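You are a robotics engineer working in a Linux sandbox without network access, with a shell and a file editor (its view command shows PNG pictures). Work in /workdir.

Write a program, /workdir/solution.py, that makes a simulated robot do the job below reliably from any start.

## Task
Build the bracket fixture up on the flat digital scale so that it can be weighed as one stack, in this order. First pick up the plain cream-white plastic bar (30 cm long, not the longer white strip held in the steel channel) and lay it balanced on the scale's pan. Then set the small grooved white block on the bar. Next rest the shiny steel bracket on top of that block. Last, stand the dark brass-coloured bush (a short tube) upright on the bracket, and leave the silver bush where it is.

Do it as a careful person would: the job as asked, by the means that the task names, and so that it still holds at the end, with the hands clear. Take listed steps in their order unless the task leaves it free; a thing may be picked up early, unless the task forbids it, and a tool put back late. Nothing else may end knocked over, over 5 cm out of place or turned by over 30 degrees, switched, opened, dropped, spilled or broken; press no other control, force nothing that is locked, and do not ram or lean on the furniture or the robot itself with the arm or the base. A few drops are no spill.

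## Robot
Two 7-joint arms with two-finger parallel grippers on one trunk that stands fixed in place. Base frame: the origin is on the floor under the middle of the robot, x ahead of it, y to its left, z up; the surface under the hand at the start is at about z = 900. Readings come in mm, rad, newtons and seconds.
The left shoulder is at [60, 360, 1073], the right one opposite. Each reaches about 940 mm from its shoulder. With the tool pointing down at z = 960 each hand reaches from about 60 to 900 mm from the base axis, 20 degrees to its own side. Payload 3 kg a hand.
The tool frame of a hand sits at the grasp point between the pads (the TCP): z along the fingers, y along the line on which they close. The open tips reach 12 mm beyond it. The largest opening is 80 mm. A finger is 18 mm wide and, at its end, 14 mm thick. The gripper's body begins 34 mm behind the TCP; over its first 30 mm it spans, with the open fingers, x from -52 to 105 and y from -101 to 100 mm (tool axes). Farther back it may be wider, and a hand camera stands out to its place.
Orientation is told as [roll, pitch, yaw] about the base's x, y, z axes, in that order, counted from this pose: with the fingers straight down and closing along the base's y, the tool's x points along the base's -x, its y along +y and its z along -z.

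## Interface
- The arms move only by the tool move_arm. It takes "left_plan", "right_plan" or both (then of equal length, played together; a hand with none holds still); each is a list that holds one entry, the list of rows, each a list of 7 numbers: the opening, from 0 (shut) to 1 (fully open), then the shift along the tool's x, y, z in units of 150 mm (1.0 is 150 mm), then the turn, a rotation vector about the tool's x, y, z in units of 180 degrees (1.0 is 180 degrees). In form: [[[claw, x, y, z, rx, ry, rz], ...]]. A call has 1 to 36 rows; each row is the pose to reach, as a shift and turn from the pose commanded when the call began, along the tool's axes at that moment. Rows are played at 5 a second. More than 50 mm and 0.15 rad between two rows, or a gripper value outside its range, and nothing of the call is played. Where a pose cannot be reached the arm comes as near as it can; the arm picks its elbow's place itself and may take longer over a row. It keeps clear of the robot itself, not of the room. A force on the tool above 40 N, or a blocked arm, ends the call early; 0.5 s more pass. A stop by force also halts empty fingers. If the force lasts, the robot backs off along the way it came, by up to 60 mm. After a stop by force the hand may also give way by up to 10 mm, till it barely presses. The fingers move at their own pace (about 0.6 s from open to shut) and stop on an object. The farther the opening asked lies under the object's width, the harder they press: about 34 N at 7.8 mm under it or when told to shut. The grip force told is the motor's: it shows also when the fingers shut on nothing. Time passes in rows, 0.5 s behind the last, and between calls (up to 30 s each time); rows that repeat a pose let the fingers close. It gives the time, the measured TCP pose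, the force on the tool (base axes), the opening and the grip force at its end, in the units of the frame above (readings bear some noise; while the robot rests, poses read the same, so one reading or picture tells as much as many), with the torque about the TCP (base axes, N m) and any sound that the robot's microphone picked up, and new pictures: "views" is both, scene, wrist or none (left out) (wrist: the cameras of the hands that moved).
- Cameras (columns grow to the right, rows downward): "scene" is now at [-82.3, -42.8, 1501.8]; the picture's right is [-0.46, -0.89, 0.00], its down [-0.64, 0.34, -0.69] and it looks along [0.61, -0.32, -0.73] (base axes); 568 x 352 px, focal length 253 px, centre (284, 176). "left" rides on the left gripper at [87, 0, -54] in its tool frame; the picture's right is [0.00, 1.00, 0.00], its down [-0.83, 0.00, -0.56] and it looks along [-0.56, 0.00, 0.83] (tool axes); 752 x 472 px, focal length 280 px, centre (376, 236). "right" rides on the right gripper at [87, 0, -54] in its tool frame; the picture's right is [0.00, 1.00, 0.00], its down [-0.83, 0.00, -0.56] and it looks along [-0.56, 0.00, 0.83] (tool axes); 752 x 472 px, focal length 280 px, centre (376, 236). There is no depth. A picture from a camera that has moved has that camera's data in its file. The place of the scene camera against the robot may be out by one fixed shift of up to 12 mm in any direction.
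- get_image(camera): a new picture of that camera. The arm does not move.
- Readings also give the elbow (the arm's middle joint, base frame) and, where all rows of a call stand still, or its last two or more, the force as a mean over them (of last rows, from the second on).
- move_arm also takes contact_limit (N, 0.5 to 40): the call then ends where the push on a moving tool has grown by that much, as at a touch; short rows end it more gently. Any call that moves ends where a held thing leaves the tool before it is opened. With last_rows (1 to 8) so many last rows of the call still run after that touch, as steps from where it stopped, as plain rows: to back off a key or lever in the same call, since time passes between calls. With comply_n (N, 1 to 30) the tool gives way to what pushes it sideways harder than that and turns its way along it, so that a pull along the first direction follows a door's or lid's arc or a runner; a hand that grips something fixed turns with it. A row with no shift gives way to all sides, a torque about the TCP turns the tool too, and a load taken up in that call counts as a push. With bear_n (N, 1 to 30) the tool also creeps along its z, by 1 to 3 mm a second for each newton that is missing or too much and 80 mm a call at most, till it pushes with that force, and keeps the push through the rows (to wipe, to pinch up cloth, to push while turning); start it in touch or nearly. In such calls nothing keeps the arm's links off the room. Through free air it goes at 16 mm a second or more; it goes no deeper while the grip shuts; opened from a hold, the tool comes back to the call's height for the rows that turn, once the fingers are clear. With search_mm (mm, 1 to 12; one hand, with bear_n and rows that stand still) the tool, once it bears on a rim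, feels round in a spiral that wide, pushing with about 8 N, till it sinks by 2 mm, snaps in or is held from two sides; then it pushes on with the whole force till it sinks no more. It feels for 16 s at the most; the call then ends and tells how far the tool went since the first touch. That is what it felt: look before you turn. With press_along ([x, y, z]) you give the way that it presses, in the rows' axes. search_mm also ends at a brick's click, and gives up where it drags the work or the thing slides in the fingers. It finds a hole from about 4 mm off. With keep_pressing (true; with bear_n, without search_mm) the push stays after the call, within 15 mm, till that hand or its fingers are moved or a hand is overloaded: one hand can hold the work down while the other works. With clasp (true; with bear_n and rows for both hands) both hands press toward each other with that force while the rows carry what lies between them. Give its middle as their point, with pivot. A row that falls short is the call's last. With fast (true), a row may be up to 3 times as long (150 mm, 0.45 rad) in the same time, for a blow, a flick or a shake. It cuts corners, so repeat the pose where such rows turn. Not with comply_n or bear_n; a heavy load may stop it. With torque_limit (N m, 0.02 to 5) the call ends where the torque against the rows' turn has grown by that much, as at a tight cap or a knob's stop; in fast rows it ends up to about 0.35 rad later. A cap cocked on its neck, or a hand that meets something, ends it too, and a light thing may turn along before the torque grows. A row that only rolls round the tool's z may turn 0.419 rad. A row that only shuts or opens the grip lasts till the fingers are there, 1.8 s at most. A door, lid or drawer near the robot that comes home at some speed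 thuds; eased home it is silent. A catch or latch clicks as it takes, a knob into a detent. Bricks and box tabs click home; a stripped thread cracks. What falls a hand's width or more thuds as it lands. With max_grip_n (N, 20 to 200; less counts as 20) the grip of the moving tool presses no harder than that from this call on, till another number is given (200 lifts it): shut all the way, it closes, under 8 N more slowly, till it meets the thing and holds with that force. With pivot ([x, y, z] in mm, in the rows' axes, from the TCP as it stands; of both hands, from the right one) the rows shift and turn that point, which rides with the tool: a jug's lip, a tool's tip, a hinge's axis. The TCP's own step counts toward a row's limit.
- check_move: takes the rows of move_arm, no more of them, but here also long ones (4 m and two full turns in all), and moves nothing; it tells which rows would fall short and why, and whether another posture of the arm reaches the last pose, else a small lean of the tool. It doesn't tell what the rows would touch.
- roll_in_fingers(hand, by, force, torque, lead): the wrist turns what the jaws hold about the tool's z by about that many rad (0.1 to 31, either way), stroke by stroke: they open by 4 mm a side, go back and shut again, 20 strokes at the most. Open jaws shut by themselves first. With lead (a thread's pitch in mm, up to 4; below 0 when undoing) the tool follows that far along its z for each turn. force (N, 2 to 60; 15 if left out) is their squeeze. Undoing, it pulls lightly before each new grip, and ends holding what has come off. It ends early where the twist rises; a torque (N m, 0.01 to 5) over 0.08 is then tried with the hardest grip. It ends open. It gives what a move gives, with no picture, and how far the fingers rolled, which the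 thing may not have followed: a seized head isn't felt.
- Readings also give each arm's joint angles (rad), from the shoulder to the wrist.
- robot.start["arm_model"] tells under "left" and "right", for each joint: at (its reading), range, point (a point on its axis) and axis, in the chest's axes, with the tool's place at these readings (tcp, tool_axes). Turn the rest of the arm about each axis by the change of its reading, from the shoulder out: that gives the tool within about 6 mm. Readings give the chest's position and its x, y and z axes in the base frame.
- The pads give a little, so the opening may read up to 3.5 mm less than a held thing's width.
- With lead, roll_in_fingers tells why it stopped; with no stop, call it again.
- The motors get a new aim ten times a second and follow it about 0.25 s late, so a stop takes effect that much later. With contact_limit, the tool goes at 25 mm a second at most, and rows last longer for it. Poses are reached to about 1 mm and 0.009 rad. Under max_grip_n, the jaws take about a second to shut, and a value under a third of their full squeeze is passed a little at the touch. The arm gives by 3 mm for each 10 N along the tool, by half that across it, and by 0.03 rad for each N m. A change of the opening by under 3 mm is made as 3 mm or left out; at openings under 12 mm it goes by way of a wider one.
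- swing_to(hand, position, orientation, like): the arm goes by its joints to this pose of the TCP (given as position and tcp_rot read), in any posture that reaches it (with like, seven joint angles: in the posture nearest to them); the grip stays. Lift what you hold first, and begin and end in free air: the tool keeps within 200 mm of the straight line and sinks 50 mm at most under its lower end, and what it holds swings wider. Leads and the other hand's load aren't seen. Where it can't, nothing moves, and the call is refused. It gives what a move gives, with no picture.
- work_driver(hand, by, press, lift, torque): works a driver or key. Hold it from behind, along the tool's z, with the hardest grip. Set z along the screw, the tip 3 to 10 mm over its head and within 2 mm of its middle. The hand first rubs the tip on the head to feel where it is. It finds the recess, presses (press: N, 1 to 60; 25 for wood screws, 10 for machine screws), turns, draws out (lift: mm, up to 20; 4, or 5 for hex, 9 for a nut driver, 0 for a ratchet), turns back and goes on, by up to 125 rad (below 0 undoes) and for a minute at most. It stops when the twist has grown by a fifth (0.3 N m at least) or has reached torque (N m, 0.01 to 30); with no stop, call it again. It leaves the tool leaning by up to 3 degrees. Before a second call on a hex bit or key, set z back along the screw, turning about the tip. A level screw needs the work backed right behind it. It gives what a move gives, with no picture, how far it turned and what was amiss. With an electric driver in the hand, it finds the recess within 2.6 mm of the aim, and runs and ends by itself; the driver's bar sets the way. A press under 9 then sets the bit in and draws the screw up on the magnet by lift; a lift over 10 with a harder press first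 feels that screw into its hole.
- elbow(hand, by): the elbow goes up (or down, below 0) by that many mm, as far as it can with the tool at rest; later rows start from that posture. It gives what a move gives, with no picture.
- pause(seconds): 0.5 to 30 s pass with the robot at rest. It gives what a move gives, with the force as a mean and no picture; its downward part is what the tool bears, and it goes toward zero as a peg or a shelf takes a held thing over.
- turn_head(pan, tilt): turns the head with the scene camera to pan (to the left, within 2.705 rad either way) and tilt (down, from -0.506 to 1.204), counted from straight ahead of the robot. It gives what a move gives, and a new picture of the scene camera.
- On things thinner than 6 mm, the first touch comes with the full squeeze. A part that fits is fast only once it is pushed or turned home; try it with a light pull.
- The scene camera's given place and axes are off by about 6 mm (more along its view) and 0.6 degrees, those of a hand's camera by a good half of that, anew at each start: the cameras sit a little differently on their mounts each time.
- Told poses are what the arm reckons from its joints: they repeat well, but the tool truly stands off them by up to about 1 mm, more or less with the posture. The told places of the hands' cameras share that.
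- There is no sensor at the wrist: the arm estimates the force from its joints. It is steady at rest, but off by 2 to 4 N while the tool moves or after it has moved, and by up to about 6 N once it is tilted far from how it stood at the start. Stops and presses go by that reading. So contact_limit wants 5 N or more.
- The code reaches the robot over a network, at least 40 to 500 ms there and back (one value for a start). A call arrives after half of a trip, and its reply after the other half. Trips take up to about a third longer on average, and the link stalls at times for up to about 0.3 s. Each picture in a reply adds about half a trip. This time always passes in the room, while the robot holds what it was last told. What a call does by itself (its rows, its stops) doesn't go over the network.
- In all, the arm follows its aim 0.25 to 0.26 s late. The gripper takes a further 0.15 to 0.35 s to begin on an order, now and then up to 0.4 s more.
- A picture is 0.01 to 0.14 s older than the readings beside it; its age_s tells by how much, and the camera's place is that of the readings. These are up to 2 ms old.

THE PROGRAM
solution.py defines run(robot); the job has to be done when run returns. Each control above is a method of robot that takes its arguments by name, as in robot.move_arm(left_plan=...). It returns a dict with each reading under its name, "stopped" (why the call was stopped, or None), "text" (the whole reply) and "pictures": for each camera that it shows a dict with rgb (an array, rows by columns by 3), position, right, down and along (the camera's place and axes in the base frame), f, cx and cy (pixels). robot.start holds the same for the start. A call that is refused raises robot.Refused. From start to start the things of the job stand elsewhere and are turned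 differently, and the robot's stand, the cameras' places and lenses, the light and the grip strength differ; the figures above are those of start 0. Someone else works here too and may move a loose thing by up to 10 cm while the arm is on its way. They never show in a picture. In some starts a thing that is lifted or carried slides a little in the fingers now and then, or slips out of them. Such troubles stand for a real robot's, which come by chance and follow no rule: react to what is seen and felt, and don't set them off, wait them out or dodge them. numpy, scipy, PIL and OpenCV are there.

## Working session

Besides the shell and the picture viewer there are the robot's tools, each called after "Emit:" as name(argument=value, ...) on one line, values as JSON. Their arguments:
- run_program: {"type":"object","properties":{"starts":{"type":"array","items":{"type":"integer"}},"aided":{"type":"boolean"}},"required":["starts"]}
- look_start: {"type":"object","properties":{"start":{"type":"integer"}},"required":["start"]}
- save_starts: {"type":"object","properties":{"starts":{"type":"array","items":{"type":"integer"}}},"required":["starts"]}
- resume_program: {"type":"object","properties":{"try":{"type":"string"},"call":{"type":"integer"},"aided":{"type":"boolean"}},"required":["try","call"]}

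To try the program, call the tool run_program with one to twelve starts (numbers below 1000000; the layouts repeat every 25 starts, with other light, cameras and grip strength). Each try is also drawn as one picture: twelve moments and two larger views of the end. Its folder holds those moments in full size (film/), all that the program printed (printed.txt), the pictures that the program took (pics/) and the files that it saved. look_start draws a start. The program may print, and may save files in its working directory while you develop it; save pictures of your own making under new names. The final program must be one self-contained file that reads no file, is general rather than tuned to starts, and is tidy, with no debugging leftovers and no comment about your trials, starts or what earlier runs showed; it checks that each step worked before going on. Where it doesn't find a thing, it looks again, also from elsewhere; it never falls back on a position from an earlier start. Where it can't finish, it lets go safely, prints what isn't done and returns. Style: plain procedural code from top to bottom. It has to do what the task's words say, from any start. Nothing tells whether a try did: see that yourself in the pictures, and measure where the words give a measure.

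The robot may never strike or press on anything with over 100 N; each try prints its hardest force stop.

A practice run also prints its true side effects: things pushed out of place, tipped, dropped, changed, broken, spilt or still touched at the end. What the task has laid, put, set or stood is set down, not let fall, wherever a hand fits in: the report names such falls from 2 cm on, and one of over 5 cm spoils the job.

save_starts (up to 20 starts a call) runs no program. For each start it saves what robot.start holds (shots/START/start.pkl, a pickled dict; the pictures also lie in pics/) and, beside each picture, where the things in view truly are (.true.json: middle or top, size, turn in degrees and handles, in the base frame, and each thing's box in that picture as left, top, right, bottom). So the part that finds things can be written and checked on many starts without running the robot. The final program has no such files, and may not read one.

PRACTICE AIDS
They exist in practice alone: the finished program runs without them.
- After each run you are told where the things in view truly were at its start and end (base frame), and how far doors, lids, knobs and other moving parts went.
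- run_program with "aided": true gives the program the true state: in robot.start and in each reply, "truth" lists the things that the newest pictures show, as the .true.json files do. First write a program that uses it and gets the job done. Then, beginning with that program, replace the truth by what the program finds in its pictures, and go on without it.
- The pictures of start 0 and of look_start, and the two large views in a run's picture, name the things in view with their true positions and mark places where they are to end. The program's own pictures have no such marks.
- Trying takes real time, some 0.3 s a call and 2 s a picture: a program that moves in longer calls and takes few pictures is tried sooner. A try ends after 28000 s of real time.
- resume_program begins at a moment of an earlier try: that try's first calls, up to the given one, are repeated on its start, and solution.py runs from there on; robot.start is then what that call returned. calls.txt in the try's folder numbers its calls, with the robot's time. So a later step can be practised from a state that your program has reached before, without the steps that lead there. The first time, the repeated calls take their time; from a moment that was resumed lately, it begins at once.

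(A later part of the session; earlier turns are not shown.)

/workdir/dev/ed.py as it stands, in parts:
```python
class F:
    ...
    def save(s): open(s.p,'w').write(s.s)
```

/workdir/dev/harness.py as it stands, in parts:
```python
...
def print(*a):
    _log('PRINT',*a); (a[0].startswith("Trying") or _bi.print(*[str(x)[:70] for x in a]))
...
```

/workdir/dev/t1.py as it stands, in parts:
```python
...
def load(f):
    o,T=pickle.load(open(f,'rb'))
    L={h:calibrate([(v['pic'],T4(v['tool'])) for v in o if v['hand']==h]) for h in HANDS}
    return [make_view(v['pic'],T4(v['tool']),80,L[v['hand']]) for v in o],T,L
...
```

View /workdir/runs/024_start316/film.png

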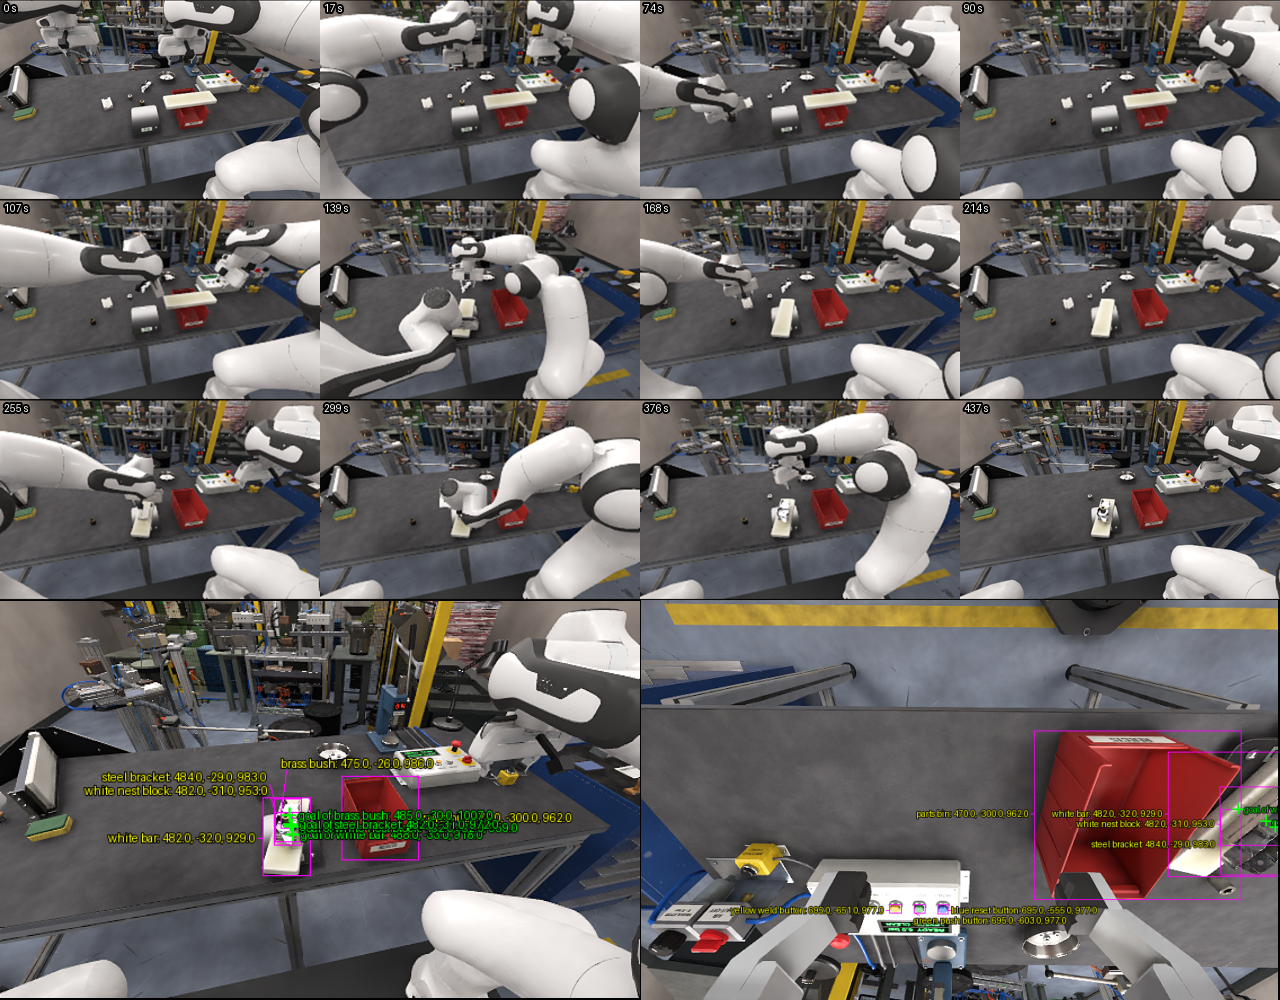

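View /workdir/runs/024_start321/film.png

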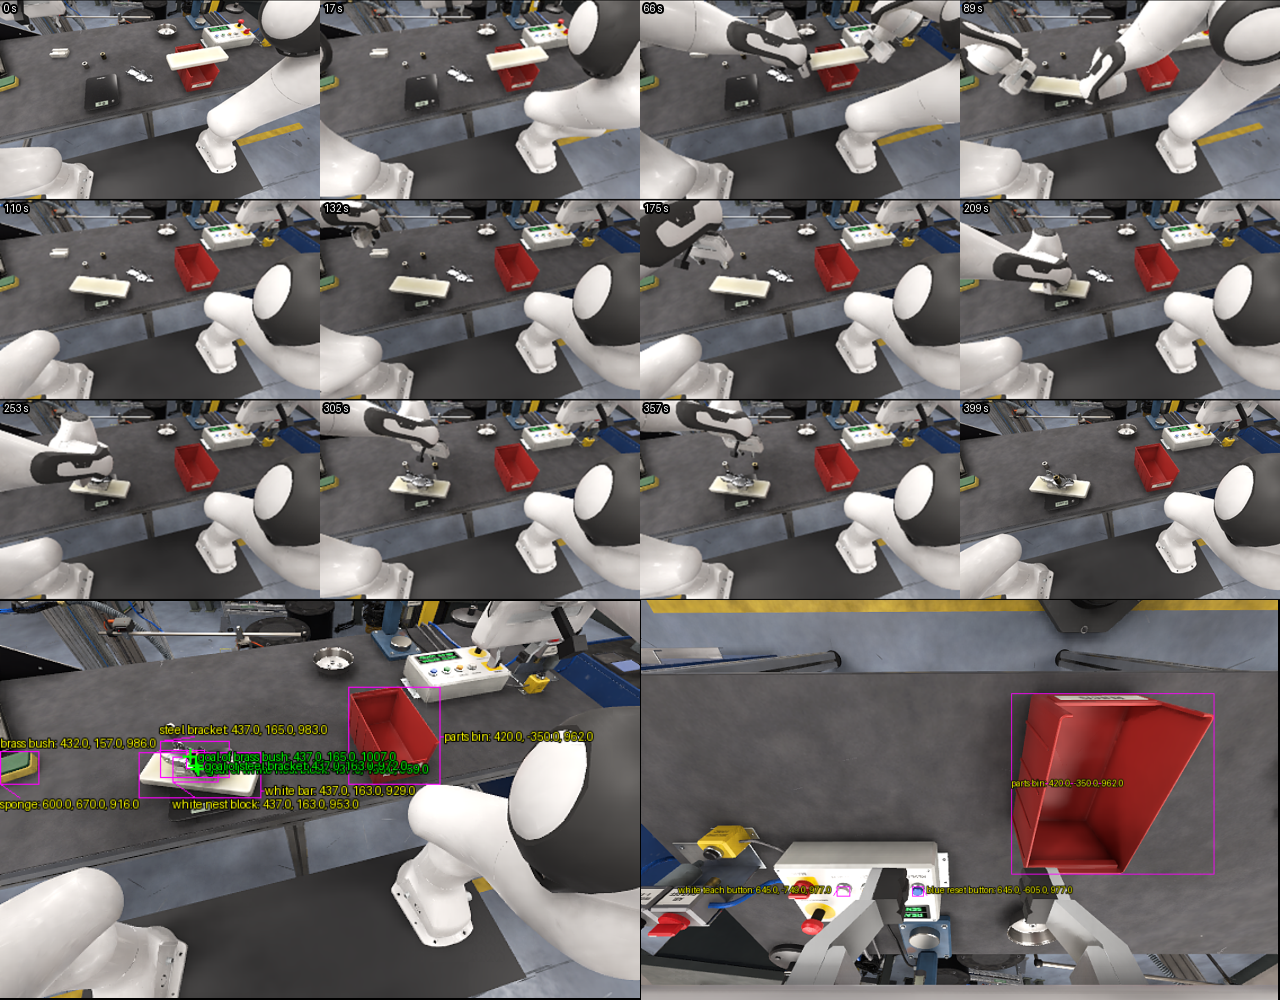

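```bash
cd /workdir; ls runs/024_start316 runs/024_start316/film; for s in 306 316 317 321; do echo == $s; grep -n -i -B1 -A1 "left the tool" runs/024_start$s/calls.txt | cut -c1-260; done; head -5 runs/024_start316/calls.txt | cut -c1-250; cat /tmp/bash_jobs.1000/8bcec13da3d3/stderr | tail -3
```

```text
runs/024_start316:
calls.txt
film
film.png
pics
printed.txt
solution.py

runs/024_start316/film:
00_0s.png
01_17s.png
02_74s.png
03_90s.png
04_107s.png
05_139s.png
06_168s.png
07_214s.png
08_255s.png
09_299s.png
10_376s.png
11_437s.png
== 306
== 316
== 317
== 321
1 3.6 s move_arm
2 4.9 s swing_to
3 6.3 s swing_to
4 7.5 s move_arm
5 11.2 s move_arm
real	14m37.357s
user	12m30.050s
sys	0m9.538s
```

```bash
cd /workdir; ls runs/024_start316/pics | tail -8; python3 - <<'EOF'
import glob,json,numpy as np,cv2
from PIL import Image,ImageDraw
ends={300:(475,-57),302:(452,138),306:(475,-45),309:(514,-27),312:(494,252),314:(443,286),315:(490,-100),316:(475,-26),317:(442,80),320:(433,162),321:(432,157),322:(502,126)}
sheet=Image.new('RGB',(4*380,3*300))
for k,(s,(x,y)) in enumerate(ends.items()):
    fs=sorted(glob.glob(f'runs/024_start{s}/pics/*.png')+glob.glob(f'runs/024_start{s}/pics/*.jpg'))
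    f=fs[-1]; im=Image.open(f).convert('RGB')
    try:
        j=json.load(open(f.rsplit('.',1)[0]+'.json'))
        if k==0: print(f,j)
    except Exception as e: print(e)
    w,h=im.size
    c=im.crop((w//2-190,h//2-170,w//2+190,h//2+130))
    ImageDraw.Draw(c).text((4,4),str(s),fill=(255,255,0))
    sheet.paste(c,(k%4*380,k//4*300))
sheet.save('dev/ends024.png')
EOF
```

```text
220_right.json
220_right.png
230_right.json
230_right.png
232_right.json
232_right.png
234_right.json
234_right.png
runs/024_start300/pics/148_right.png {'position': [362.0, -158.5, 1198.9], 'right': [-0.555, 0.8318, 0.0066], 'down': [0.7144, 0.4726, 0.516], 'along': [0.4262, 0.2912, -0.8566], 'f': 280.5, 'cx': 376.0, 'cy': 236.0, 'age_s': 0.035}
```

View /workdir/dev/ends024.png

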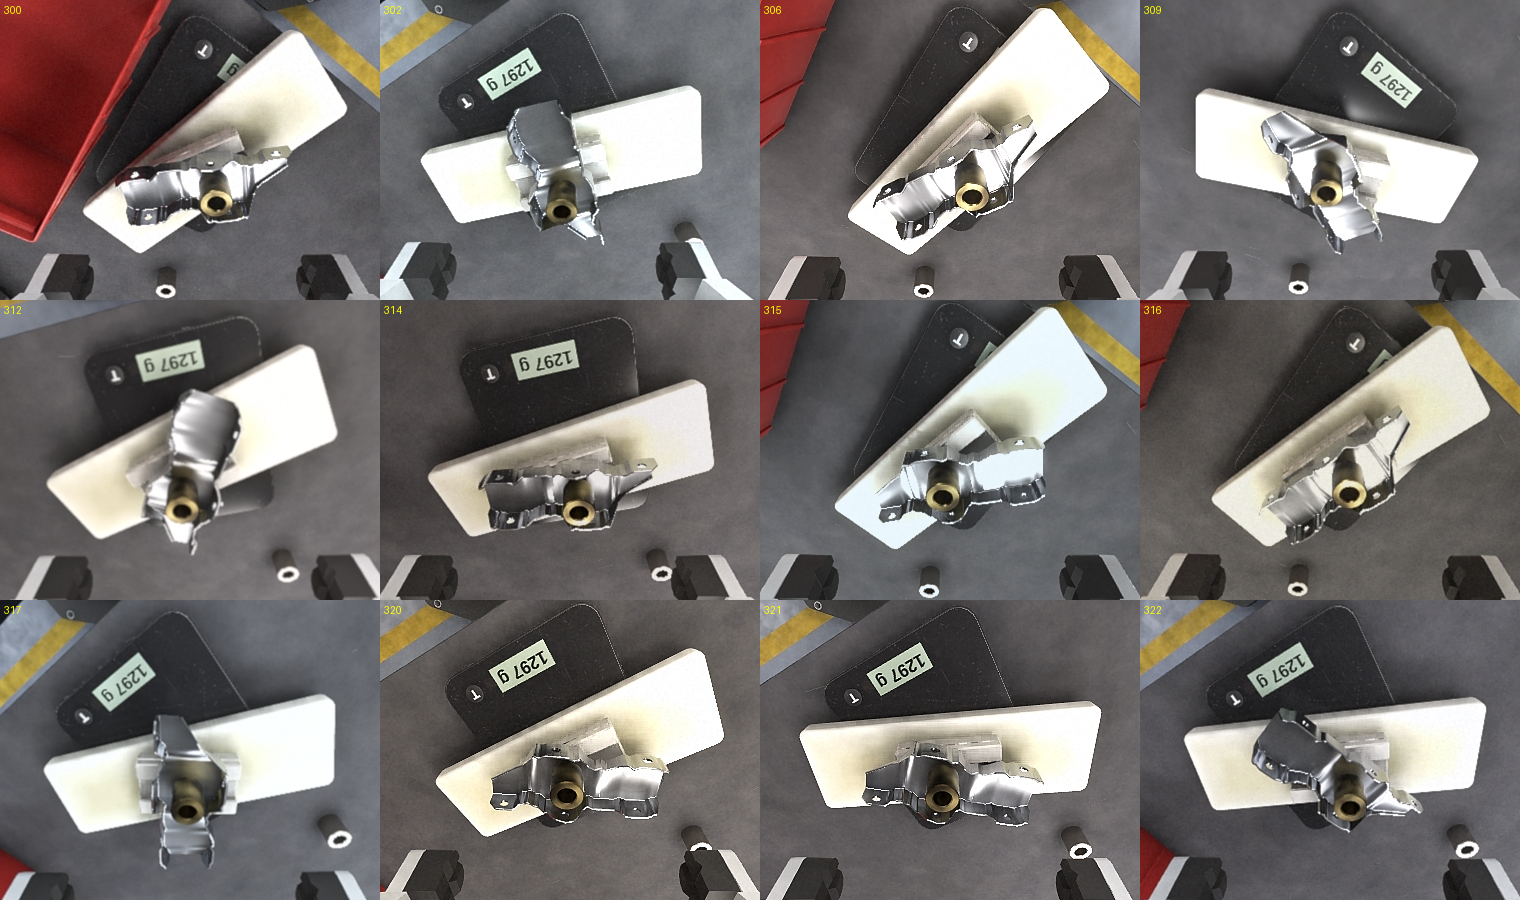

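Emit:
run_program(starts=[324,401,403,404,405,407,408,410,411,413,418,419])

```text
start 324: the program ran to its end; ended at 272 s after 113 calls; force stops 0; side effects: none; picture: runs/025_start324/film.png
truly, at the start (base frame, mm): white bar middle [410.0, -250.0, 1036.0], turned -90.0 degrees; parts scale pan top [472.0, 80.0, 918.0], turned -90.0 degrees; white nest block middle [494.0, 412.0, 913.0], turned -144.0 degrees; steel bracket middle [647.0, -242.0, 917.0], turned -59.0 degrees; brass bush middle [732.0, 97.0, 917.0], turned -133.0 degrees; parts bin middle [420.0, -250.0, 962.0], turned -90.0 degrees; steel bush middle [674.0, 170.0, 917.0], turned -90.0 degrees; parts scale middle [454.0, 80.0, 909.0], turned -90.0 degrees; blue reset button middle [645.0, -505.0, 977.0], slid to -0.0 (shut 0.0, open 4.0); nut middle [858.0, -205.0, 918.0], turned -90.0 degrees; nut middle [858.0, -249.0, 918.0], turned -50.0 degrees; steel parts dish middle [873.0, -225.0, 921.0], turned -90.0 degrees; nut middle [882.0, -227.0, 918.0], turned -70.0 degrees; green push button middle [645.0, -553.0, 977.0], slid to -0.0 (shut 0.0, open 4.0); press ram middle [920.0, -520.0, 1120.0], slid to -0.0 (shut 0.0, open 62.0)
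truly, at the end (base frame, mm): white bar middle [475.0, 90.0, 929.0], turned -75.0 degrees; parts scale pan top [472.0, 80.0, 918.0], turned -90.0 degrees; white nest block middle [475.0, 90.0, 953.0], turned 105.0 degrees; steel bracket middle [476.0, 88.0, 983.0], turned -15.0 degrees; brass bush middle [490.0, 86.0, 986.0], turned -148.0 degrees; parts bin middle [420.0, -250.0, 962.0], turned -90.0 degrees; blue reset button middle [645.0, -505.0, 977.0], slid to -0.0 (shut 0.0, open 4.0); green push button middle [645.0, -553.0, 977.0], slid to -0.0 (shut 0.0, open 4.0); yellow weld button middle [645.0, -601.0, 977.0], slid to -0.0 (shut 0.0, open 4.0); white teach button middle [645.0, -649.0, 977.0], slid to -0.0 (shut 0.0, open 4.0); red main switch middle [640.0, -725.0, 981.0], turned to 90.0 degrees (shut 0.0, open 90.0)
truly, parts that move: blue reset button slides from 0 (shut) to 4 (open) mm: -0 at the start, -0 to -0 on the way, -0 at the end; green push button slides from 0 (shut) to 4 (open) mm: -0 at the start, -0 to -0 on the way, -0 at the end; press ram slides from 0 (shut) to 62 (open) mm: -0 at the start, -0 to -0 on the way, -0 at the end; yellow weld button slides from 0 (shut) to 4 (open) mm: -0 at the start, -0 to -0 on the way, -0 at the end; red main switch turns from 0 (shut) to 90 (open) degrees: 90 at the start, 90 to 90 on the way, 90 at the end; parts scale tare button slides from 0 (shut) to 2 (open) mm: -0 at the start, -0 to -0 on the way, -0 at the end; white teach button slides from 0 (shut) to 4 (open) mm: -0 at the start, -0 to -0 on the way, -0 at the end; red emergency stop button slides from 0 (shut) to 8 (open) mm: 0 at the start, 0 to 0 on the way, 0 at the end
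The stack stands on the scale.

start 401: the program ran to its end; ended at 429 s after 201 calls; force stops 0; side effects: none; picture: runs/025_start401/film.png
truly, at the start (base frame, mm): white bar middle [460.0, -300.0, 1036.0], turned -90.0 degrees; parts scale pan top [488.0, -49.0, 918.0], turned -90.0 degrees; white nest block middle [691.0, 423.0, 913.0], turned -131.0 degrees; steel bracket middle [673.0, -328.0, 917.0], turned 68.0 degrees; brass bush middle [638.0, 105.0, 917.0], turned -57.0 degrees; parts bin middle [470.0, -300.0, 962.0], turned -90.0 degrees; parts scale tare button middle [384.0, -104.0, 919.0], slid to -0.0 (shut 0.0, open 2.0); parts scale middle [470.0, -49.0, 909.0], turned -90.0 degrees; steel bush middle [690.0, 41.0, 917.0], turned -90.0 degrees
truly, at the end (base frame, mm): white bar middle [480.0, -47.0, 929.0], turned -15.0 degrees; parts scale pan top [488.0, -49.0, 918.0], turned -90.0 degrees; white nest block middle [477.0, -46.0, 953.0], turned 165.0 degrees; steel bracket middle [476.0, -45.0, 983.0], turned 103.0 degrees; brass bush middle [473.0, -34.0, 986.0], turned -37.0 degrees; parts bin middle [470.0, -300.0, 962.0], turned -90.0 degrees; blue reset button middle [695.0, -555.0, 977.0], slid to -0.0 (shut 0.0, open 4.0); green push button middle [695.0, -603.0, 977.0], slid to -0.0 (shut 0.0, open 4.0); yellow weld button middle [695.0, -651.0, 977.0], slid to -0.0 (shut 0.0, open 4.0)
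truly, parts that move: parts scale tare button slides from 0 (shut) to 2 (open) mm: -0 at the start, -0 to -0 on the way, -0 at the end; blue reset button slides from 0 (shut) to 4 (open) mm: -0 at the start, -0 to -0 on the way, -0 at the end; green push button slides from 0 (shut) to 4 (open) mm: -0 at the start, -0 to -0 on the way, -0 at the end; yellow weld button slides from 0 (shut) to 4 (open) mm: -0 at the start, -0 to -0 on the way, -0 at the end; white teach button slides from 0 (shut) to 4 (open) mm: -0 at the start, -0 to -0 on the way, -0 at the end; red main switch turns from 0 (shut) to 90 (open) degrees: 90 at the start, 90 to 90 on the way, 90 at the end; red emergency stop button slides from 0 (shut) to 8 (open) mm: 0 at the start, 0 to 0 on the way, 0 at the end; press ram slides from 0 (shut) to 62 (open) mm: -0 at the start, -0 to -0 on the way, -0 at the end
Trying again: the block isn't where it was
Trying again: stopped in row 12 (left hand): the held thing left the tool; the commanded pose is now the measured one
Trying again: stopped in row 5 (left hand): the held thing left the tool; the commanded pose is now the measured one
The stack stands on the scale.

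start 403: the program ran to its end; ended at 454 s after 201 calls; force stops 0; side effects: none; picture: runs/025_start403/film.png
truly, at the start (base frame, mm): white bar middle [460.0, -250.0, 1036.0], turned -90.0 degrees; parts scale pan top [488.0, 221.0, 918.0], turned -90.0 degrees; white nest block middle [776.0, 359.0, 913.0], turned 87.0 degrees; steel bracket middle [628.0, -59.0, 917.0], turned 83.0 degrees; brass bush middle [753.0, 455.0, 917.0], turned 61.0 degrees; parts bin middle [470.0, -250.0, 962.0], turned -90.0 degrees; parts scale middle [470.0, 221.0, 909.0], turned -90.0 degrees; parts scale tare button middle [384.0, 166.0, 919.0], slid to -0.0 (shut 0.0, open 2.0); steel bush middle [690.0, 311.0, 917.0], turned -90.0 degrees
truly, at the end (base frame, mm): white bar middle [489.0, 221.0, 929.0], turned -90.0 degrees; parts scale pan top [488.0, 221.0, 918.0], turned -90.0 degrees; white nest block middle [491.0, 222.0, 953.0], turned 90.0 degrees; steel bracket middle [492.0, 224.0, 983.0], turned 90.0 degrees; brass bush middle [495.0, 234.0, 986.0], turned 34.0 degrees; parts bin middle [470.0, -250.0, 962.0], turned -90.0 degrees; blue reset button middle [695.0, -505.0, 977.0], slid to -0.0 (shut 0.0, open 4.0); green push button middle [695.0, -553.0, 977.0], slid to -0.0 (shut 0.0, open 4.0); yellow weld button middle [695.0, -601.0, 977.0], slid to -0.0 (shut 0.0, open 4.0); parts scale middle [470.0, 221.0, 909.0], turned -90.0 degrees
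truly, parts that move: parts scale tare button slides from 0 (shut) to 2 (open) mm: -0 at the start, -0 to -0 on the way, -0 at the end; blue reset button slides from 0 (shut) to 4 (open) mm: -0 at the start, -0 to -0 on the way, -0 at the end; green push button slides from 0 (shut) to 4 (open) mm: -0 at the start, -0 to -0 on the way, -0 at the end; yellow weld button slides from 0 (shut) to 4 (open) mm: -0 at the start, -0 to -0 on the way, -0 at the end; white teach button slides from 0 (shut) to 4 (open) mm: -0 at the start, -0 to -0 on the way, -0 at the end; red main switch turns from 0 (shut) to 90 (open) degrees: 90 at the start, 90 to 90 on the way, 90 at the end; red emergency stop button slides from 0 (shut) to 8 (open) mm: 0 at the start, 0 to 0 on the way, 0 at the end
Trying again: stopped in row 11 (left hand): the held thing left the tool; the commanded pose is now the measured one
Trying again: stopped in row 6 (left hand): the held thing left the tool; the commanded pose is now the measured one
Trying again: stopped in row 5 (left hand): the held thing left the tool; the commanded pose is now the measured one
The stack stands on the scale.

start 404: the program ran to its end; ended at 584 s after 211 calls; force stops 0; side effects: none; picture: runs/025_start404/film.png
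truly, at the start (base frame, mm): white bar middle [460.0, -300.0, 1036.0], turned -90.0 degrees; parts scale pan top [488.0, 160.0, 918.0], turned -90.0 degrees; white nest block middle [851.0, 386.0, 913.0], turned -101.0 degrees; steel bracket middle [782.0, -43.0, 917.0], turned -5.0 degrees; brass bush middle [665.0, 13.0, 917.0], turned -73.0 degrees; parts bin middle [470.0, -300.0, 962.0], turned -90.0 degrees; parts scale middle [470.0, 160.0, 909.0], turned -90.0 degrees; parts scale tare button middle [384.0, 105.0, 919.0], slid to -0.0 (shut 0.0, open 2.0); steel bush middle [690.0, 250.0, 917.0], turned -90.0 degrees; blue reset button middle [695.0, -555.0, 977.0], slid to -0.0 (shut 0.0, open 4.0); nut middle [908.0, -255.0, 918.0], turned -90.0 degrees; nut middle [908.0, -299.0, 918.0], turned -50.0 degrees; steel parts dish middle [923.0, -275.0, 921.0], turned -90.0 degrees; nut middle [932.0, -277.0, 918.0], turned -70.0 degrees; green push button middle [695.0, -603.0, 977.0], slid to -0.0 (shut 0.0, open 4.0)
truly, at the end (base frame, mm): white bar middle [487.0, 162.0, 929.0], turned -90.0 degrees; white nest block middle [486.0, 162.0, 953.0], turned -90.0 degrees; steel bracket middle [487.0, 165.0, 983.0], turned -1.0 degrees; brass bush middle [498.0, 166.0, 986.0], turned -74.0 degrees; parts bin middle [470.0, -300.0, 962.0], turned -90.0 degrees; blue reset button middle [695.0, -555.0, 977.0], slid to -0.0 (shut 0.0, open 4.0); green push button middle [695.0, -603.0, 977.0], slid to -0.0 (shut 0.0, open 4.0)
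truly, parts that move: parts scale tare button slides from 0 (shut) to 2 (open) mm: -0 at the start, -0 to -0 on the way, -0 at the end; blue reset button slides from 0 (shut) to 4 (open) mm: -0 at the start, -0 to -0 on the way, -0 at the end; green push button slides from 0 (shut) to 4 (open) mm: -0 at the start, -0 to -0 on the way, -0 at the end; yellow weld button slides from 0 (shut) to 4 (open) mm: -0 at the start, -0 to -0 on the way, -0 at the end; white teach button slides from 0 (shut) to 4 (open) mm: -0 at the start, -0 to -0 on the way, -0 at the end; red main switch turns from 0 (shut) to 90 (open) degrees: 90 at the start, 90 to 90 on the way, 90 at the end; red emergency stop button slides from 0 (shut) to 8 (open) mm: 0 at the start, 0 to 0 on the way, 0 at the end
Trying again: stopped in row 6 (right hand): the held thing left the tool; the commanded pose is now the measured one
Trying again: stopped in row 15 (right hand): the held thing left the tool; the commanded pose is now the measured one
The stack stands on the scale.

start 405: the program ran to its end; ended at 311 s after 131 calls; force stops 0; side effects: none; picture: runs/025_start405/film.png
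truly, at the start (base frame, mm): white bar middle [410.0, -350.0, 1036.0], turned -90.0 degrees; parts scale pan top [438.0, 52.0, 918.0], turned -90.0 degrees; white nest block middle [670.0, 478.0, 913.0], turned -81.0 degrees; steel bracket middle [646.0, -259.0, 917.0], turned 76.0 degrees; brass bush middle [770.0, -87.0, 917.0], turned -90.0 degrees; steel bush middle [640.0, 142.0, 917.0], turned -90.0 degrees; parts scale middle [420.0, 52.0, 909.0], turned -90.0 degrees; parts bin middle [420.0, -350.0, 962.0], turned -90.0 degrees
truly, at the end (base frame, mm): white bar middle [437.0, 50.0, 929.0], turned -90.0 degrees; white nest block middle [437.0, 49.0, 953.0], turned -120.0 degrees; steel bracket middle [438.0, 47.0, 983.0], turned 120.0 degrees; brass bush middle [437.0, 60.0, 986.0], turned -65.0 degrees; parts bin middle [420.0, -350.0, 962.0], turned -90.0 degrees; blue reset button middle [645.0, -605.0, 977.0], slid to -0.0 (shut 0.0, open 4.0); sponge middle [600.0, 670.0, 916.0]; yellow weld button middle [645.0, -701.0, 977.0], slid to -0.0 (shut 0.0, open 4.0)
truly, parts that move: blue reset button slides from 0 (shut) to 4 (open) mm: -0 at the start, -0 to -0 on the way, -0 at the end; green push button slides from 0 (shut) to 4 (open) mm: -0 at the start, -0 to -0 on the way, -0 at the end; yellow weld button slides from 0 (shut) to 4 (open) mm: -0 at the start, -0 to -0 on the way, -0 at the end; white teach button slides from 0 (shut) to 4 (open) mm: -0 at the start, -0 to -0 on the way, -0 at the end; parts scale tare button slides from 0 (shut) to 2 (open) mm: -0 at the start, -0 to -0 on the way, -0 at the end; red main switch turns from 0 (shut) to 90 (open) degrees: 90 at the start, 90 to 90 on the way, 90 at the end; red emergency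 stop button slides from 0 (shut) to 8 (open) mm: 0 at the start, 0 to 0 on the way, 0 at the end
Trying again: the block isn't where it was
The stack stands on the scale.

start 407: the program ran to its end; ended at 675 s after 258 calls; force stops 0; side effects: none; picture: runs/025_start407/film.png
truly, at the start (base frame, mm): white bar middle [460.0, -250.0, 1036.0], turned -90.0 degrees; parts scale pan top [488.0, -50.0, 918.0], turned -90.0 degrees; white nest block middle [779.0, 216.0, 913.0], turned -37.0 degrees; steel bracket middle [705.0, -268.0, 917.0], turned 81.0 degrees; brass bush middle [550.0, 193.0, 917.0], turned 85.0 degrees; parts bin middle [470.0, -250.0, 962.0], turned -90.0 degrees; blue reset button middle [695.0, -505.0, 977.0], slid to -0.0 (shut 0.0, open 4.0); green push button middle [695.0, -553.0, 977.0], slid to -0.0 (shut 0.0, open 4.0); yellow weld button middle [695.0, -601.0, 977.0], slid to -0.0 (shut 0.0, open 4.0); parts scale tare button middle [384.0, -105.0, 919.0], slid to -0.0 (shut 0.0, open 2.0); parts scale middle [470.0, -50.0, 909.0], turned -90.0 degrees; white teach button middle [695.0, -649.0, 977.0], slid to -0.0 (shut 0.0, open 4.0); steel bush middle [690.0, 40.0, 917.0], turned -90.0 degrees
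truly, at the end (base frame, mm): white bar middle [481.0, -50.0, 929.0], turned -15.0 degrees; white nest block middle [479.0, -50.0, 953.0], turned -14.0 degrees; steel bracket middle [478.0, -55.0, 983.0], turned 101.0 degrees; brass bush middle [477.0, -44.0, 986.0], turned 67.0 degrees; parts bin middle [470.0, -250.0, 962.0], turned -90.0 degrees; blue reset button middle [695.0, -505.0, 977.0], slid to -0.0 (shut 0.0, open 4.0); green push button middle [695.0, -553.0, 977.0], slid to -0.0 (shut 0.0, open 4.0); yellow weld button middle [695.0, -601.0, 977.0], slid to -0.0 (shut 0.0, open 4.0); white teach button middle [695.0, -649.0, 977.0], slid to -0.0 (shut 0.0, open 4.0)
truly, parts that move: blue reset button slides from 0 (shut) to 4 (open) mm: -0 at the start, -0 to -0 on the way, -0 at the end; green push button slides from 0 (shut) to 4 (open) mm: -0 at the start, -0 to -0 on the way, -0 at the end; yellow weld button slides from 0 (shut) to 4 (open) mm: -0 at the start, -0 to -0 on the way, -0 at the end; parts scale tare button slides from 0 (shut) to 2 (open) mm: -0 at the start, -0 to -0 on the way, -0 at the end; white teach button slides from 0 (shut) to 4 (open) mm: -0 at the start, -0 to -0 on the way, -0 at the end; red main switch turns from 0 (shut) to 90 (open) degrees: 90 at the start, 90 to 90 on the way, 90 at the end; red emergency stop button slides from 0 (shut) to 8 (open) mm: 0 at the start, 0 to 0 on the way, 0 at the end; press ram slides from 0 (shut) to 62 (open) mm: -0 at the start, -0 to -0 on the way, -0 at the end
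Trying again: stopped in row 6 (right hand): the held thing left the tool; the commanded pose is now the measured one
Trying again: stopped in row 8 (right hand): the held thing left the tool; the commanded pose is now the measured one
Trying again: stopped in row 7 (left hand): the held thing left the tool; the commanded pose is now the measured one
Trying again: stopped in row 5 (left hand): the held thing left the tool; the commanded pose is now the measured one
Trying again: stopped in row 4 (left hand): the held thing left the tool; the commanded pose is now the measured one
The stack stands on the scale.

start 408: the program ran to its end; ended at 269 s after 113 calls; force stops 0; side effects: none; picture: runs/025_start408/film.png
truly, at the start (base frame, mm): white bar middle [460.0, -250.0, 1036.0], turned -90.0 degrees; parts scale pan top [488.0, 212.0, 918.0], turned -90.0 degrees; white nest block middle [618.0, 476.0, 913.0], turned -171.0 degrees; steel bracket middle [843.0, 132.0, 917.0], turned -148.0 degrees; brass bush middle [792.0, 261.0, 917.0], turned -34.0 degrees; steel bush middle [690.0, 302.0, 917.0], turned -90.0 degrees; parts scale middle [470.0, 212.0, 909.0], turned -90.0 degrees; parts bin middle [470.0, -250.0, 962.0], turned -90.0 degrees; parts scale tare button middle [384.0, 157.0, 919.0], slid to -0.0 (shut 0.0, open 2.0)
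truly, at the end (base frame, mm): white bar middle [486.0, 213.0, 929.0], turned -90.0 degrees; white nest block middle [488.0, 214.0, 953.0], turned 90.0 degrees; steel bracket middle [488.0, 214.0, 983.0], turned -166.0 degrees; brass bush middle [479.0, 211.0, 986.0], turned -48.0 degrees; parts bin middle [470.0, -250.0, 962.0], turned -90.0 degrees; blue reset button middle [695.0, -505.0, 977.0], slid to -0.0 (shut 0.0, open 4.0); green push button middle [695.0, -553.0, 977.0], slid to -0.0 (shut 0.0, open 4.0); yellow weld button middle [695.0, -601.0, 977.0], slid to -0.0 (shut 0.0, open 4.0); parts scale middle [470.0, 212.0, 909.0], turned -90.0 degrees; white teach button middle [695.0, -649.0, 977.0], slid to -0.0 (shut 0.0, open 4.0)
truly, parts that move: parts scale tare button slides from 0 (shut) to 2 (open) mm: -0 at the start, -0 to -0 on the way, -0 at the end; blue reset button slides from 0 (shut) to 4 (open) mm: -0 at the start, -0 to -0 on the way, -0 at the end; green push button slides from 0 (shut) to 4 (open) mm: -0 at the start, -0 to -0 on the way, -0 at the end; yellow weld button slides from 0 (shut) to 4 (open) mm: -0 at the start, -0 to -0 on the way, -0 at the end; white teach button slides from 0 (shut) to 4 (open) mm: -0 at the start, -0 to -0 on the way, -0 at the end; red main switch turns from 0 (shut) to 90 (open) degrees: 90 at the start, 90 to 90 on the way, 90 at the end; red emergency stop button slides from 0 (shut) to 8 (open) mm: 0 at the start, 0 to 0 on the way, 0 at the end
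The stack stands on the scale.

start 410: the program ran to its end; ended at 251 s after 113 calls; force stops 0; side effects: none; picture: runs/025_start410/film.png
truly, at the start (base frame, mm): white bar middle [410.0, -250.0, 1036.0], turned -90.0 degrees; parts scale pan top [438.0, 197.0, 918.0], turned -90.0 degrees; white nest block middle [764.0, 240.0, 913.0], turned -156.0 degrees; steel bracket middle [759.0, 20.0, 917.0], turned 105.0 degrees; brass bush middle [625.0, 72.0, 917.0], turned 99.0 degrees; steel bush middle [640.0, 287.0, 917.0], turned -90.0 degrees; parts scale middle [420.0, 197.0, 909.0], turned -90.0 degrees; parts bin middle [420.0, -250.0, 962.0], turned -90.0 degrees; blue reset button middle [645.0, -505.0, 977.0], slid to -0.0 (shut 0.0, open 4.0); parts scale tare button middle [334.0, 142.0, 919.0], slid to -0.0 (shut 0.0, open 2.0)
truly, at the end (base frame, mm): white bar middle [438.0, 196.0, 929.0], turned -90.0 degrees; parts scale pan top [438.0, 197.0, 918.0], turned -90.0 degrees; white nest block middle [438.0, 198.0, 953.0], turned -89.0 degrees; steel bracket middle [438.0, 198.0, 983.0], turned 102.0 degrees; brass bush middle [435.0, 207.0, 986.0], turned 111.0 degrees; blue reset button middle [645.0, -505.0, 977.0], slid to -0.0 (shut 0.0, open 4.0); parts bin middle [420.0, -250.0, 962.0], turned -90.0 degrees; green push button middle [645.0, -553.0, 977.0], slid to -0.0 (shut 0.0, open 4.0); yellow weld button middle [645.0, -601.0, 977.0], slid to -0.0 (shut 0.0, open 4.0); white teach button middle [645.0, -649.0, 977.0], slid to -0.0 (shut 0.0, open 4.0); red main switch middle [640.0, -725.0, 981.0], turned to 90.0 degrees (shut 0.0, open 90.0); parts scale middle [420.0, 197.0, 909.0], turned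 -90.0 degrees
truly, parts that move: blue reset button slides from 0 (shut) to 4 (open) mm: -0 at the start, -0 to -0 on the way, -0 at the end; parts scale tare button slides from 0 (shut) to 2 (open) mm: -0 at the start, -0 to -0 on the way, -0 at the end; green push button slides from 0 (shut) to 4 (open) mm: -0 at the start, -0 to -0 on the way, -0 at the end; yellow weld button slides from 0 (shut) to 4 (open) mm: -0 at the start, -0 to -0 on the way, -0 at the end; white teach button slides from 0 (shut) to 4 (open) mm: -0 at the start, -0 to -0 on the way, -0 at the end; red main switch turns from 0 (shut) to 90 (open) degrees: 90 at the start, 90 to 90 on the way, 90 at the end; press ram slides from 0 (shut) to 62 (open) mm: -0 at the start, -0 to -0 on the way, -0 at the end; red emergency stop button slides from 0 (shut) to 8 (open) mm: 0 at the start, 0 to 0 on the way, 0 at the end
The stack stands on the scale.

start 411: the program ran to its end; ended at 260 s after 115 calls; force stops 0; side effects: none; picture: runs/025_start411/film.png
truly, at the start (base frame, mm): white bar middle [410.0, -300.0, 1036.0], turned -90.0 degrees; parts scale pan top [438.0, -116.0, 918.0], turned -90.0 degrees; white nest block middle [699.0, 297.0, 913.0], turned 89.0 degrees; steel bracket middle [670.0, -385.0, 917.0], turned -46.0 degrees; brass bush middle [771.0, 39.0, 917.0], turned 135.0 degrees; parts bin middle [420.0, -300.0, 962.0], turned -90.0 degrees; steel bush middle [640.0, -26.0, 917.0], turned -90.0 degrees; parts scale tare button middle [334.0, -171.0, 919.0], slid to -0.0 (shut 0.0, open 2.0); parts scale middle [420.0, -116.0, 909.0], turned -90.0 degrees; blue reset button middle [645.0, -555.0, 977.0], slid to -0.0 (shut 0.0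, open 4.0)
truly, at the end (base frame, mm): white bar middle [431.0, -115.0, 929.0], turned -15.0 degrees; white nest block middle [430.0, -113.0, 953.0], turned 45.0 degrees; steel bracket middle [430.0, -114.0, 983.0], turned 44.0 degrees; brass bush middle [439.0, -107.0, 986.0], turned 120.0 degrees; parts bin middle [420.0, -300.0, 962.0], turned -90.0 degrees; blue reset button middle [645.0, -555.0, 977.0], slid to -0.0 (shut 0.0, open 4.0); green push button middle [645.0, -603.0, 977.0], slid to -0.0 (shut 0.0, open 4.0); yellow weld button middle [645.0, -651.0, 977.0], slid to -0.0 (shut 0.0, open 4.0); sponge middle [600.0, 720.0, 916.0]; parts scale tare button middle [334.0, -171.0, 919.0], slid to -0.0 (shut 0.0, open 2.0)
truly, parts that move: parts scale tare button slides from 0 (shut) to 2 (open) mm: -0 at the start, -0 to -0 on the way, -0 at the end; blue reset button slides from 0 (shut) to 4 (open) mm: -0 at the start, -0 to -0 on the way, -0 at the end; green push button slides from 0 (shut) to 4 (open) mm: -0 at the start, -0 to -0 on the way, -0 at the end; yellow weld button slides from 0 (shut) to 4 (open) mm: -0 at the start, -0 to -0 on the way, -0 at the end; white teach button slides from 0 (shut) to 4 (open) mm: -0 at the start, -0 to -0 on the way, -0 at the end; press ram slides from 0 (shut) to 62 (open) mm: -0 at the start, -0 to -0 on the way, -0 at the end; red main switch turns from 0 (shut) to 90 (open) degrees: 90 at the start, 90 to 90 on the way, 90 at the end; red emergency stop button slides from 0 (shut) to 8 (open) mm: 0 at the start, 0 to 0 on the way, 0 at the end
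The stack stands on the scale.

start 413: the program ran to its end; ended at 274 s after 114 calls; force stops 0; side effects: none; picture: runs/025_start413/film.png
truly, at the start (base frame, mm): white bar middle [460.0, -400.0, 1036.0], turned -90.0 degrees; parts scale pan top [488.0, 88.0, 918.0], turned -90.0 degrees; white nest block middle [718.0, 395.0, 913.0], turned -54.0 degrees; steel bracket middle [545.0, -118.0, 917.0], turned -99.0 degrees; brass bush middle [603.0, 345.0, 917.0], turned 154.0 degrees; parts bin middle [470.0, -400.0, 962.0], turned -90.0 degrees; steel bush middle [690.0, 178.0, 917.0], turned -90.0 degrees; parts scale tare button middle [384.0, 33.0, 919.0], slid to -0.0 (shut 0.0, open 2.0); parts scale middle [470.0, 88.0, 909.0], turned -90.0 degrees
truly, at the end (base frame, mm): white bar middle [481.0, 86.0, 929.0], turned -105.0 degrees; white nest block middle [483.0, 85.0, 953.0], turned -105.0 degrees; steel bracket middle [483.0, 87.0, 983.0], turned -91.0 degrees; brass bush middle [482.0, 76.0, 986.0], turned 125.0 degrees; parts bin middle [470.0, -400.0, 962.0], turned -90.0 degrees; sponge middle [650.0, 620.0, 916.0]
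truly, parts that move: parts scale tare button slides from 0 (shut) to 2 (open) mm: -0 at the start, -0 to -0 on the way, -0 at the end; blue reset button slides from 0 (shut) to 4 (open) mm: -0 at the start, -0 to -0 on the way, -0 at the end; green push button slides from 0 (shut) to 4 (open) mm: -0 at the start, -0 to -0 on the way, -0 at the end; yellow weld button slides from 0 (shut) to 4 (open) mm: -0 at the start, -0 to -0 on the way, -0 at the end; white teach button slides from 0 (shut) to 4 (open) mm: -0 at the start, -0 to -0 on the way, -0 at the end; red main switch turns from 0 (shut) to 90 (open) degrees: 90 at the start, 90 to 90 on the way, 90 at the end; red emergency stop button slides from 0 (shut) to 8 (open) mm: 0 at the start, 0 to 0 on the way, 0 at the end
The stack stands on the scale.

start 418: the program ran to its end; ended at 301 s after 138 calls; force stops 0; side effects: none; picture: runs/025_start418/film.png
truly, at the start (base frame, mm): white bar middle [460.0, -350.0, 1036.0], turned -90.0 degrees; parts scale pan top [488.0, -154.0, 918.0], turned -90.0 degrees; white nest block middle [762.0, 271.0, 913.0], turned -164.0 degrees; steel bracket middle [826.0, -137.0, 917.0], turned -128.0 degrees; brass bush middle [644.0, -60.0, 917.0], turned 162.0 degrees; parts bin middle [470.0, -350.0, 962.0], turned -90.0 degrees; parts scale tare button middle [384.0, -209.0, 919.0], slid to -0.0 (shut 0.0, open 2.0); steel bush middle [690.0, -64.0, 917.0], turned -90.0 degrees; parts scale middle [470.0, -154.0, 909.0], turned -90.0 degrees
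truly, at the end (base frame, mm): white bar middle [481.0, -157.0, 929.0], turned -15.0 degrees; parts scale pan top [488.0, -154.0, 918.0], turned -90.0 degrees; white nest block middle [482.0, -160.0, 953.0], turned 150.0 degrees; steel bracket middle [483.0, -161.0, 983.0], turned 164.0 degrees; brass bush middle [474.0, -159.0, 986.0], turned -122.0 degrees; parts bin middle [470.0, -350.0, 962.0], turned -90.0 degrees; parts scale tare button middle [384.0, -209.0, 919.0], slid to -0.0 (shut 0.0, open 2.0); blue reset button middle [695.0, -605.0, 977.0], slid to -0.0 (shut 0.0, open 4.0); green push button middle [695.0, -653.0, 977.0], slid to -0.0 (shut 0.0, open 4.0)
truly, parts that move: parts scale tare button slides from 0 (shut) to 2 (open) mm: -0 at the start, -0 to -0 on the way, -0 at the end; blue reset button slides from 0 (shut) to 4 (open) mm: -0 at the start, -0 to -0 on the way, -0 at the end; green push button slides from 0 (shut) to 4 (open) mm: -0 at the start, -0 to -0 on the way, -0 at the end; yellow weld button slides from 0 (shut) to 4 (open) mm: -0 at the start, -0 to -0 on the way, -0 at the end; white teach button slides from 0 (shut) to 4 (open) mm: -0 at the start, -0 to -0 on the way, -0 at the end; red main switch turns from 0 (shut) to 90 (open) degrees: 90 at the start, 90 to 90 on the way, 90 at the end; red emergency stop button slides from 0 (shut) to 8 (open) mm: 0 at the start, 0 to 0 on the way, 0 at the end
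Trying again: the block isn't where it was
The stack stands on the scale.

start 419: the program ran to its end; ended at 291 s after 114 calls; force stops 0; side effects: none; picture: runs/025_start419/film.png
truly, at the start (base frame, mm): white bar middle [460.0, -350.0, 1036.0], turned -90.0 degrees; parts scale pan top [488.0, -103.0, 918.0], turned -90.0 degrees; white nest block middle [772.0, 161.0, 913.0], turned 99.0 degrees; steel bracket middle [786.0, -354.0, 917.0], turned -94.0 degrees; brass bush middle [616.0, -195.0, 917.0], turned 30.0 degrees; parts bin middle [470.0, -350.0, 962.0], turned -90.0 degrees; blue reset button middle [695.0, -605.0, 977.0], slid to -0.0 (shut 0.0, open 4.0); steel bush middle [690.0, -13.0, 917.0], turned -90.0 degrees; green push button middle [695.0, -653.0, 977.0], slid to -0.0 (shut 0.0, open 4.0); parts scale tare button middle [384.0, -158.0, 919.0], slid to -0.0 (shut 0.0, open 2.0); parts scale middle [470.0, -103.0, 909.0], turned -90.0 degrees; yellow weld button middle [695.0, -701.0, 977.0], slid to -0.0 (shut 0.0, open 4.0)
truly, at the end (base frame, mm): white bar middle [483.0, -97.0, 929.0], turned -7.0 degrees; parts scale pan top [488.0, -103.0, 918.0], turned -90.0 degrees; white nest block middle [481.0, -97.0, 953.0], turned 7.0 degrees; steel bracket middle [480.0, -94.0, 983.0], turned -69.0 degrees; brass bush middle [482.0, -103.0, 986.0], turned 110.0 degrees; parts bin middle [470.0, -350.0, 962.0], turned -90.0 degrees; blue reset button middle [695.0, -605.0, 977.0], slid to -0.0 (shut 0.0, open 4.0); green push button middle [695.0, -653.0, 977.0], slid to -0.0 (shut 0.0, open 4.0)
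truly, parts that move: blue reset button slides from 0 (shut) to 4 (open) mm: -0 at the start, -0 to -0 on the way, -0 at the end; green push button slides from 0 (shut) to 4 (open) mm: -0 at the start, -0 to -0 on the way, -0 at the end; parts scale tare button slides from 0 (shut) to 2 (open) mm: -0 at the start, -0 to -0 on the way, -0 at the end; yellow weld button slides from 0 (shut) to 4 (open) mm: -0 at the start, -0 to -0 on the way, -0 at the end; white teach button slides from 0 (shut) to 4 (open) mm: -0 at the start, -0 to -0 on the way, -0 at the end; red main switch turns from 0 (shut) to 90 (open) degrees: 90 at the start, 90 to 90 on the way, 90 at the end; red emergency stop button slides from 0 (shut) to 8 (open) mm: 0 at the start, 0 to 0 on the way, 0 at the end; press ram slides from 0 (shut) to 62 (open) mm: -0 at the start, -0 to -0 on the way, -0 at the end
The stack stands on the scale.
```

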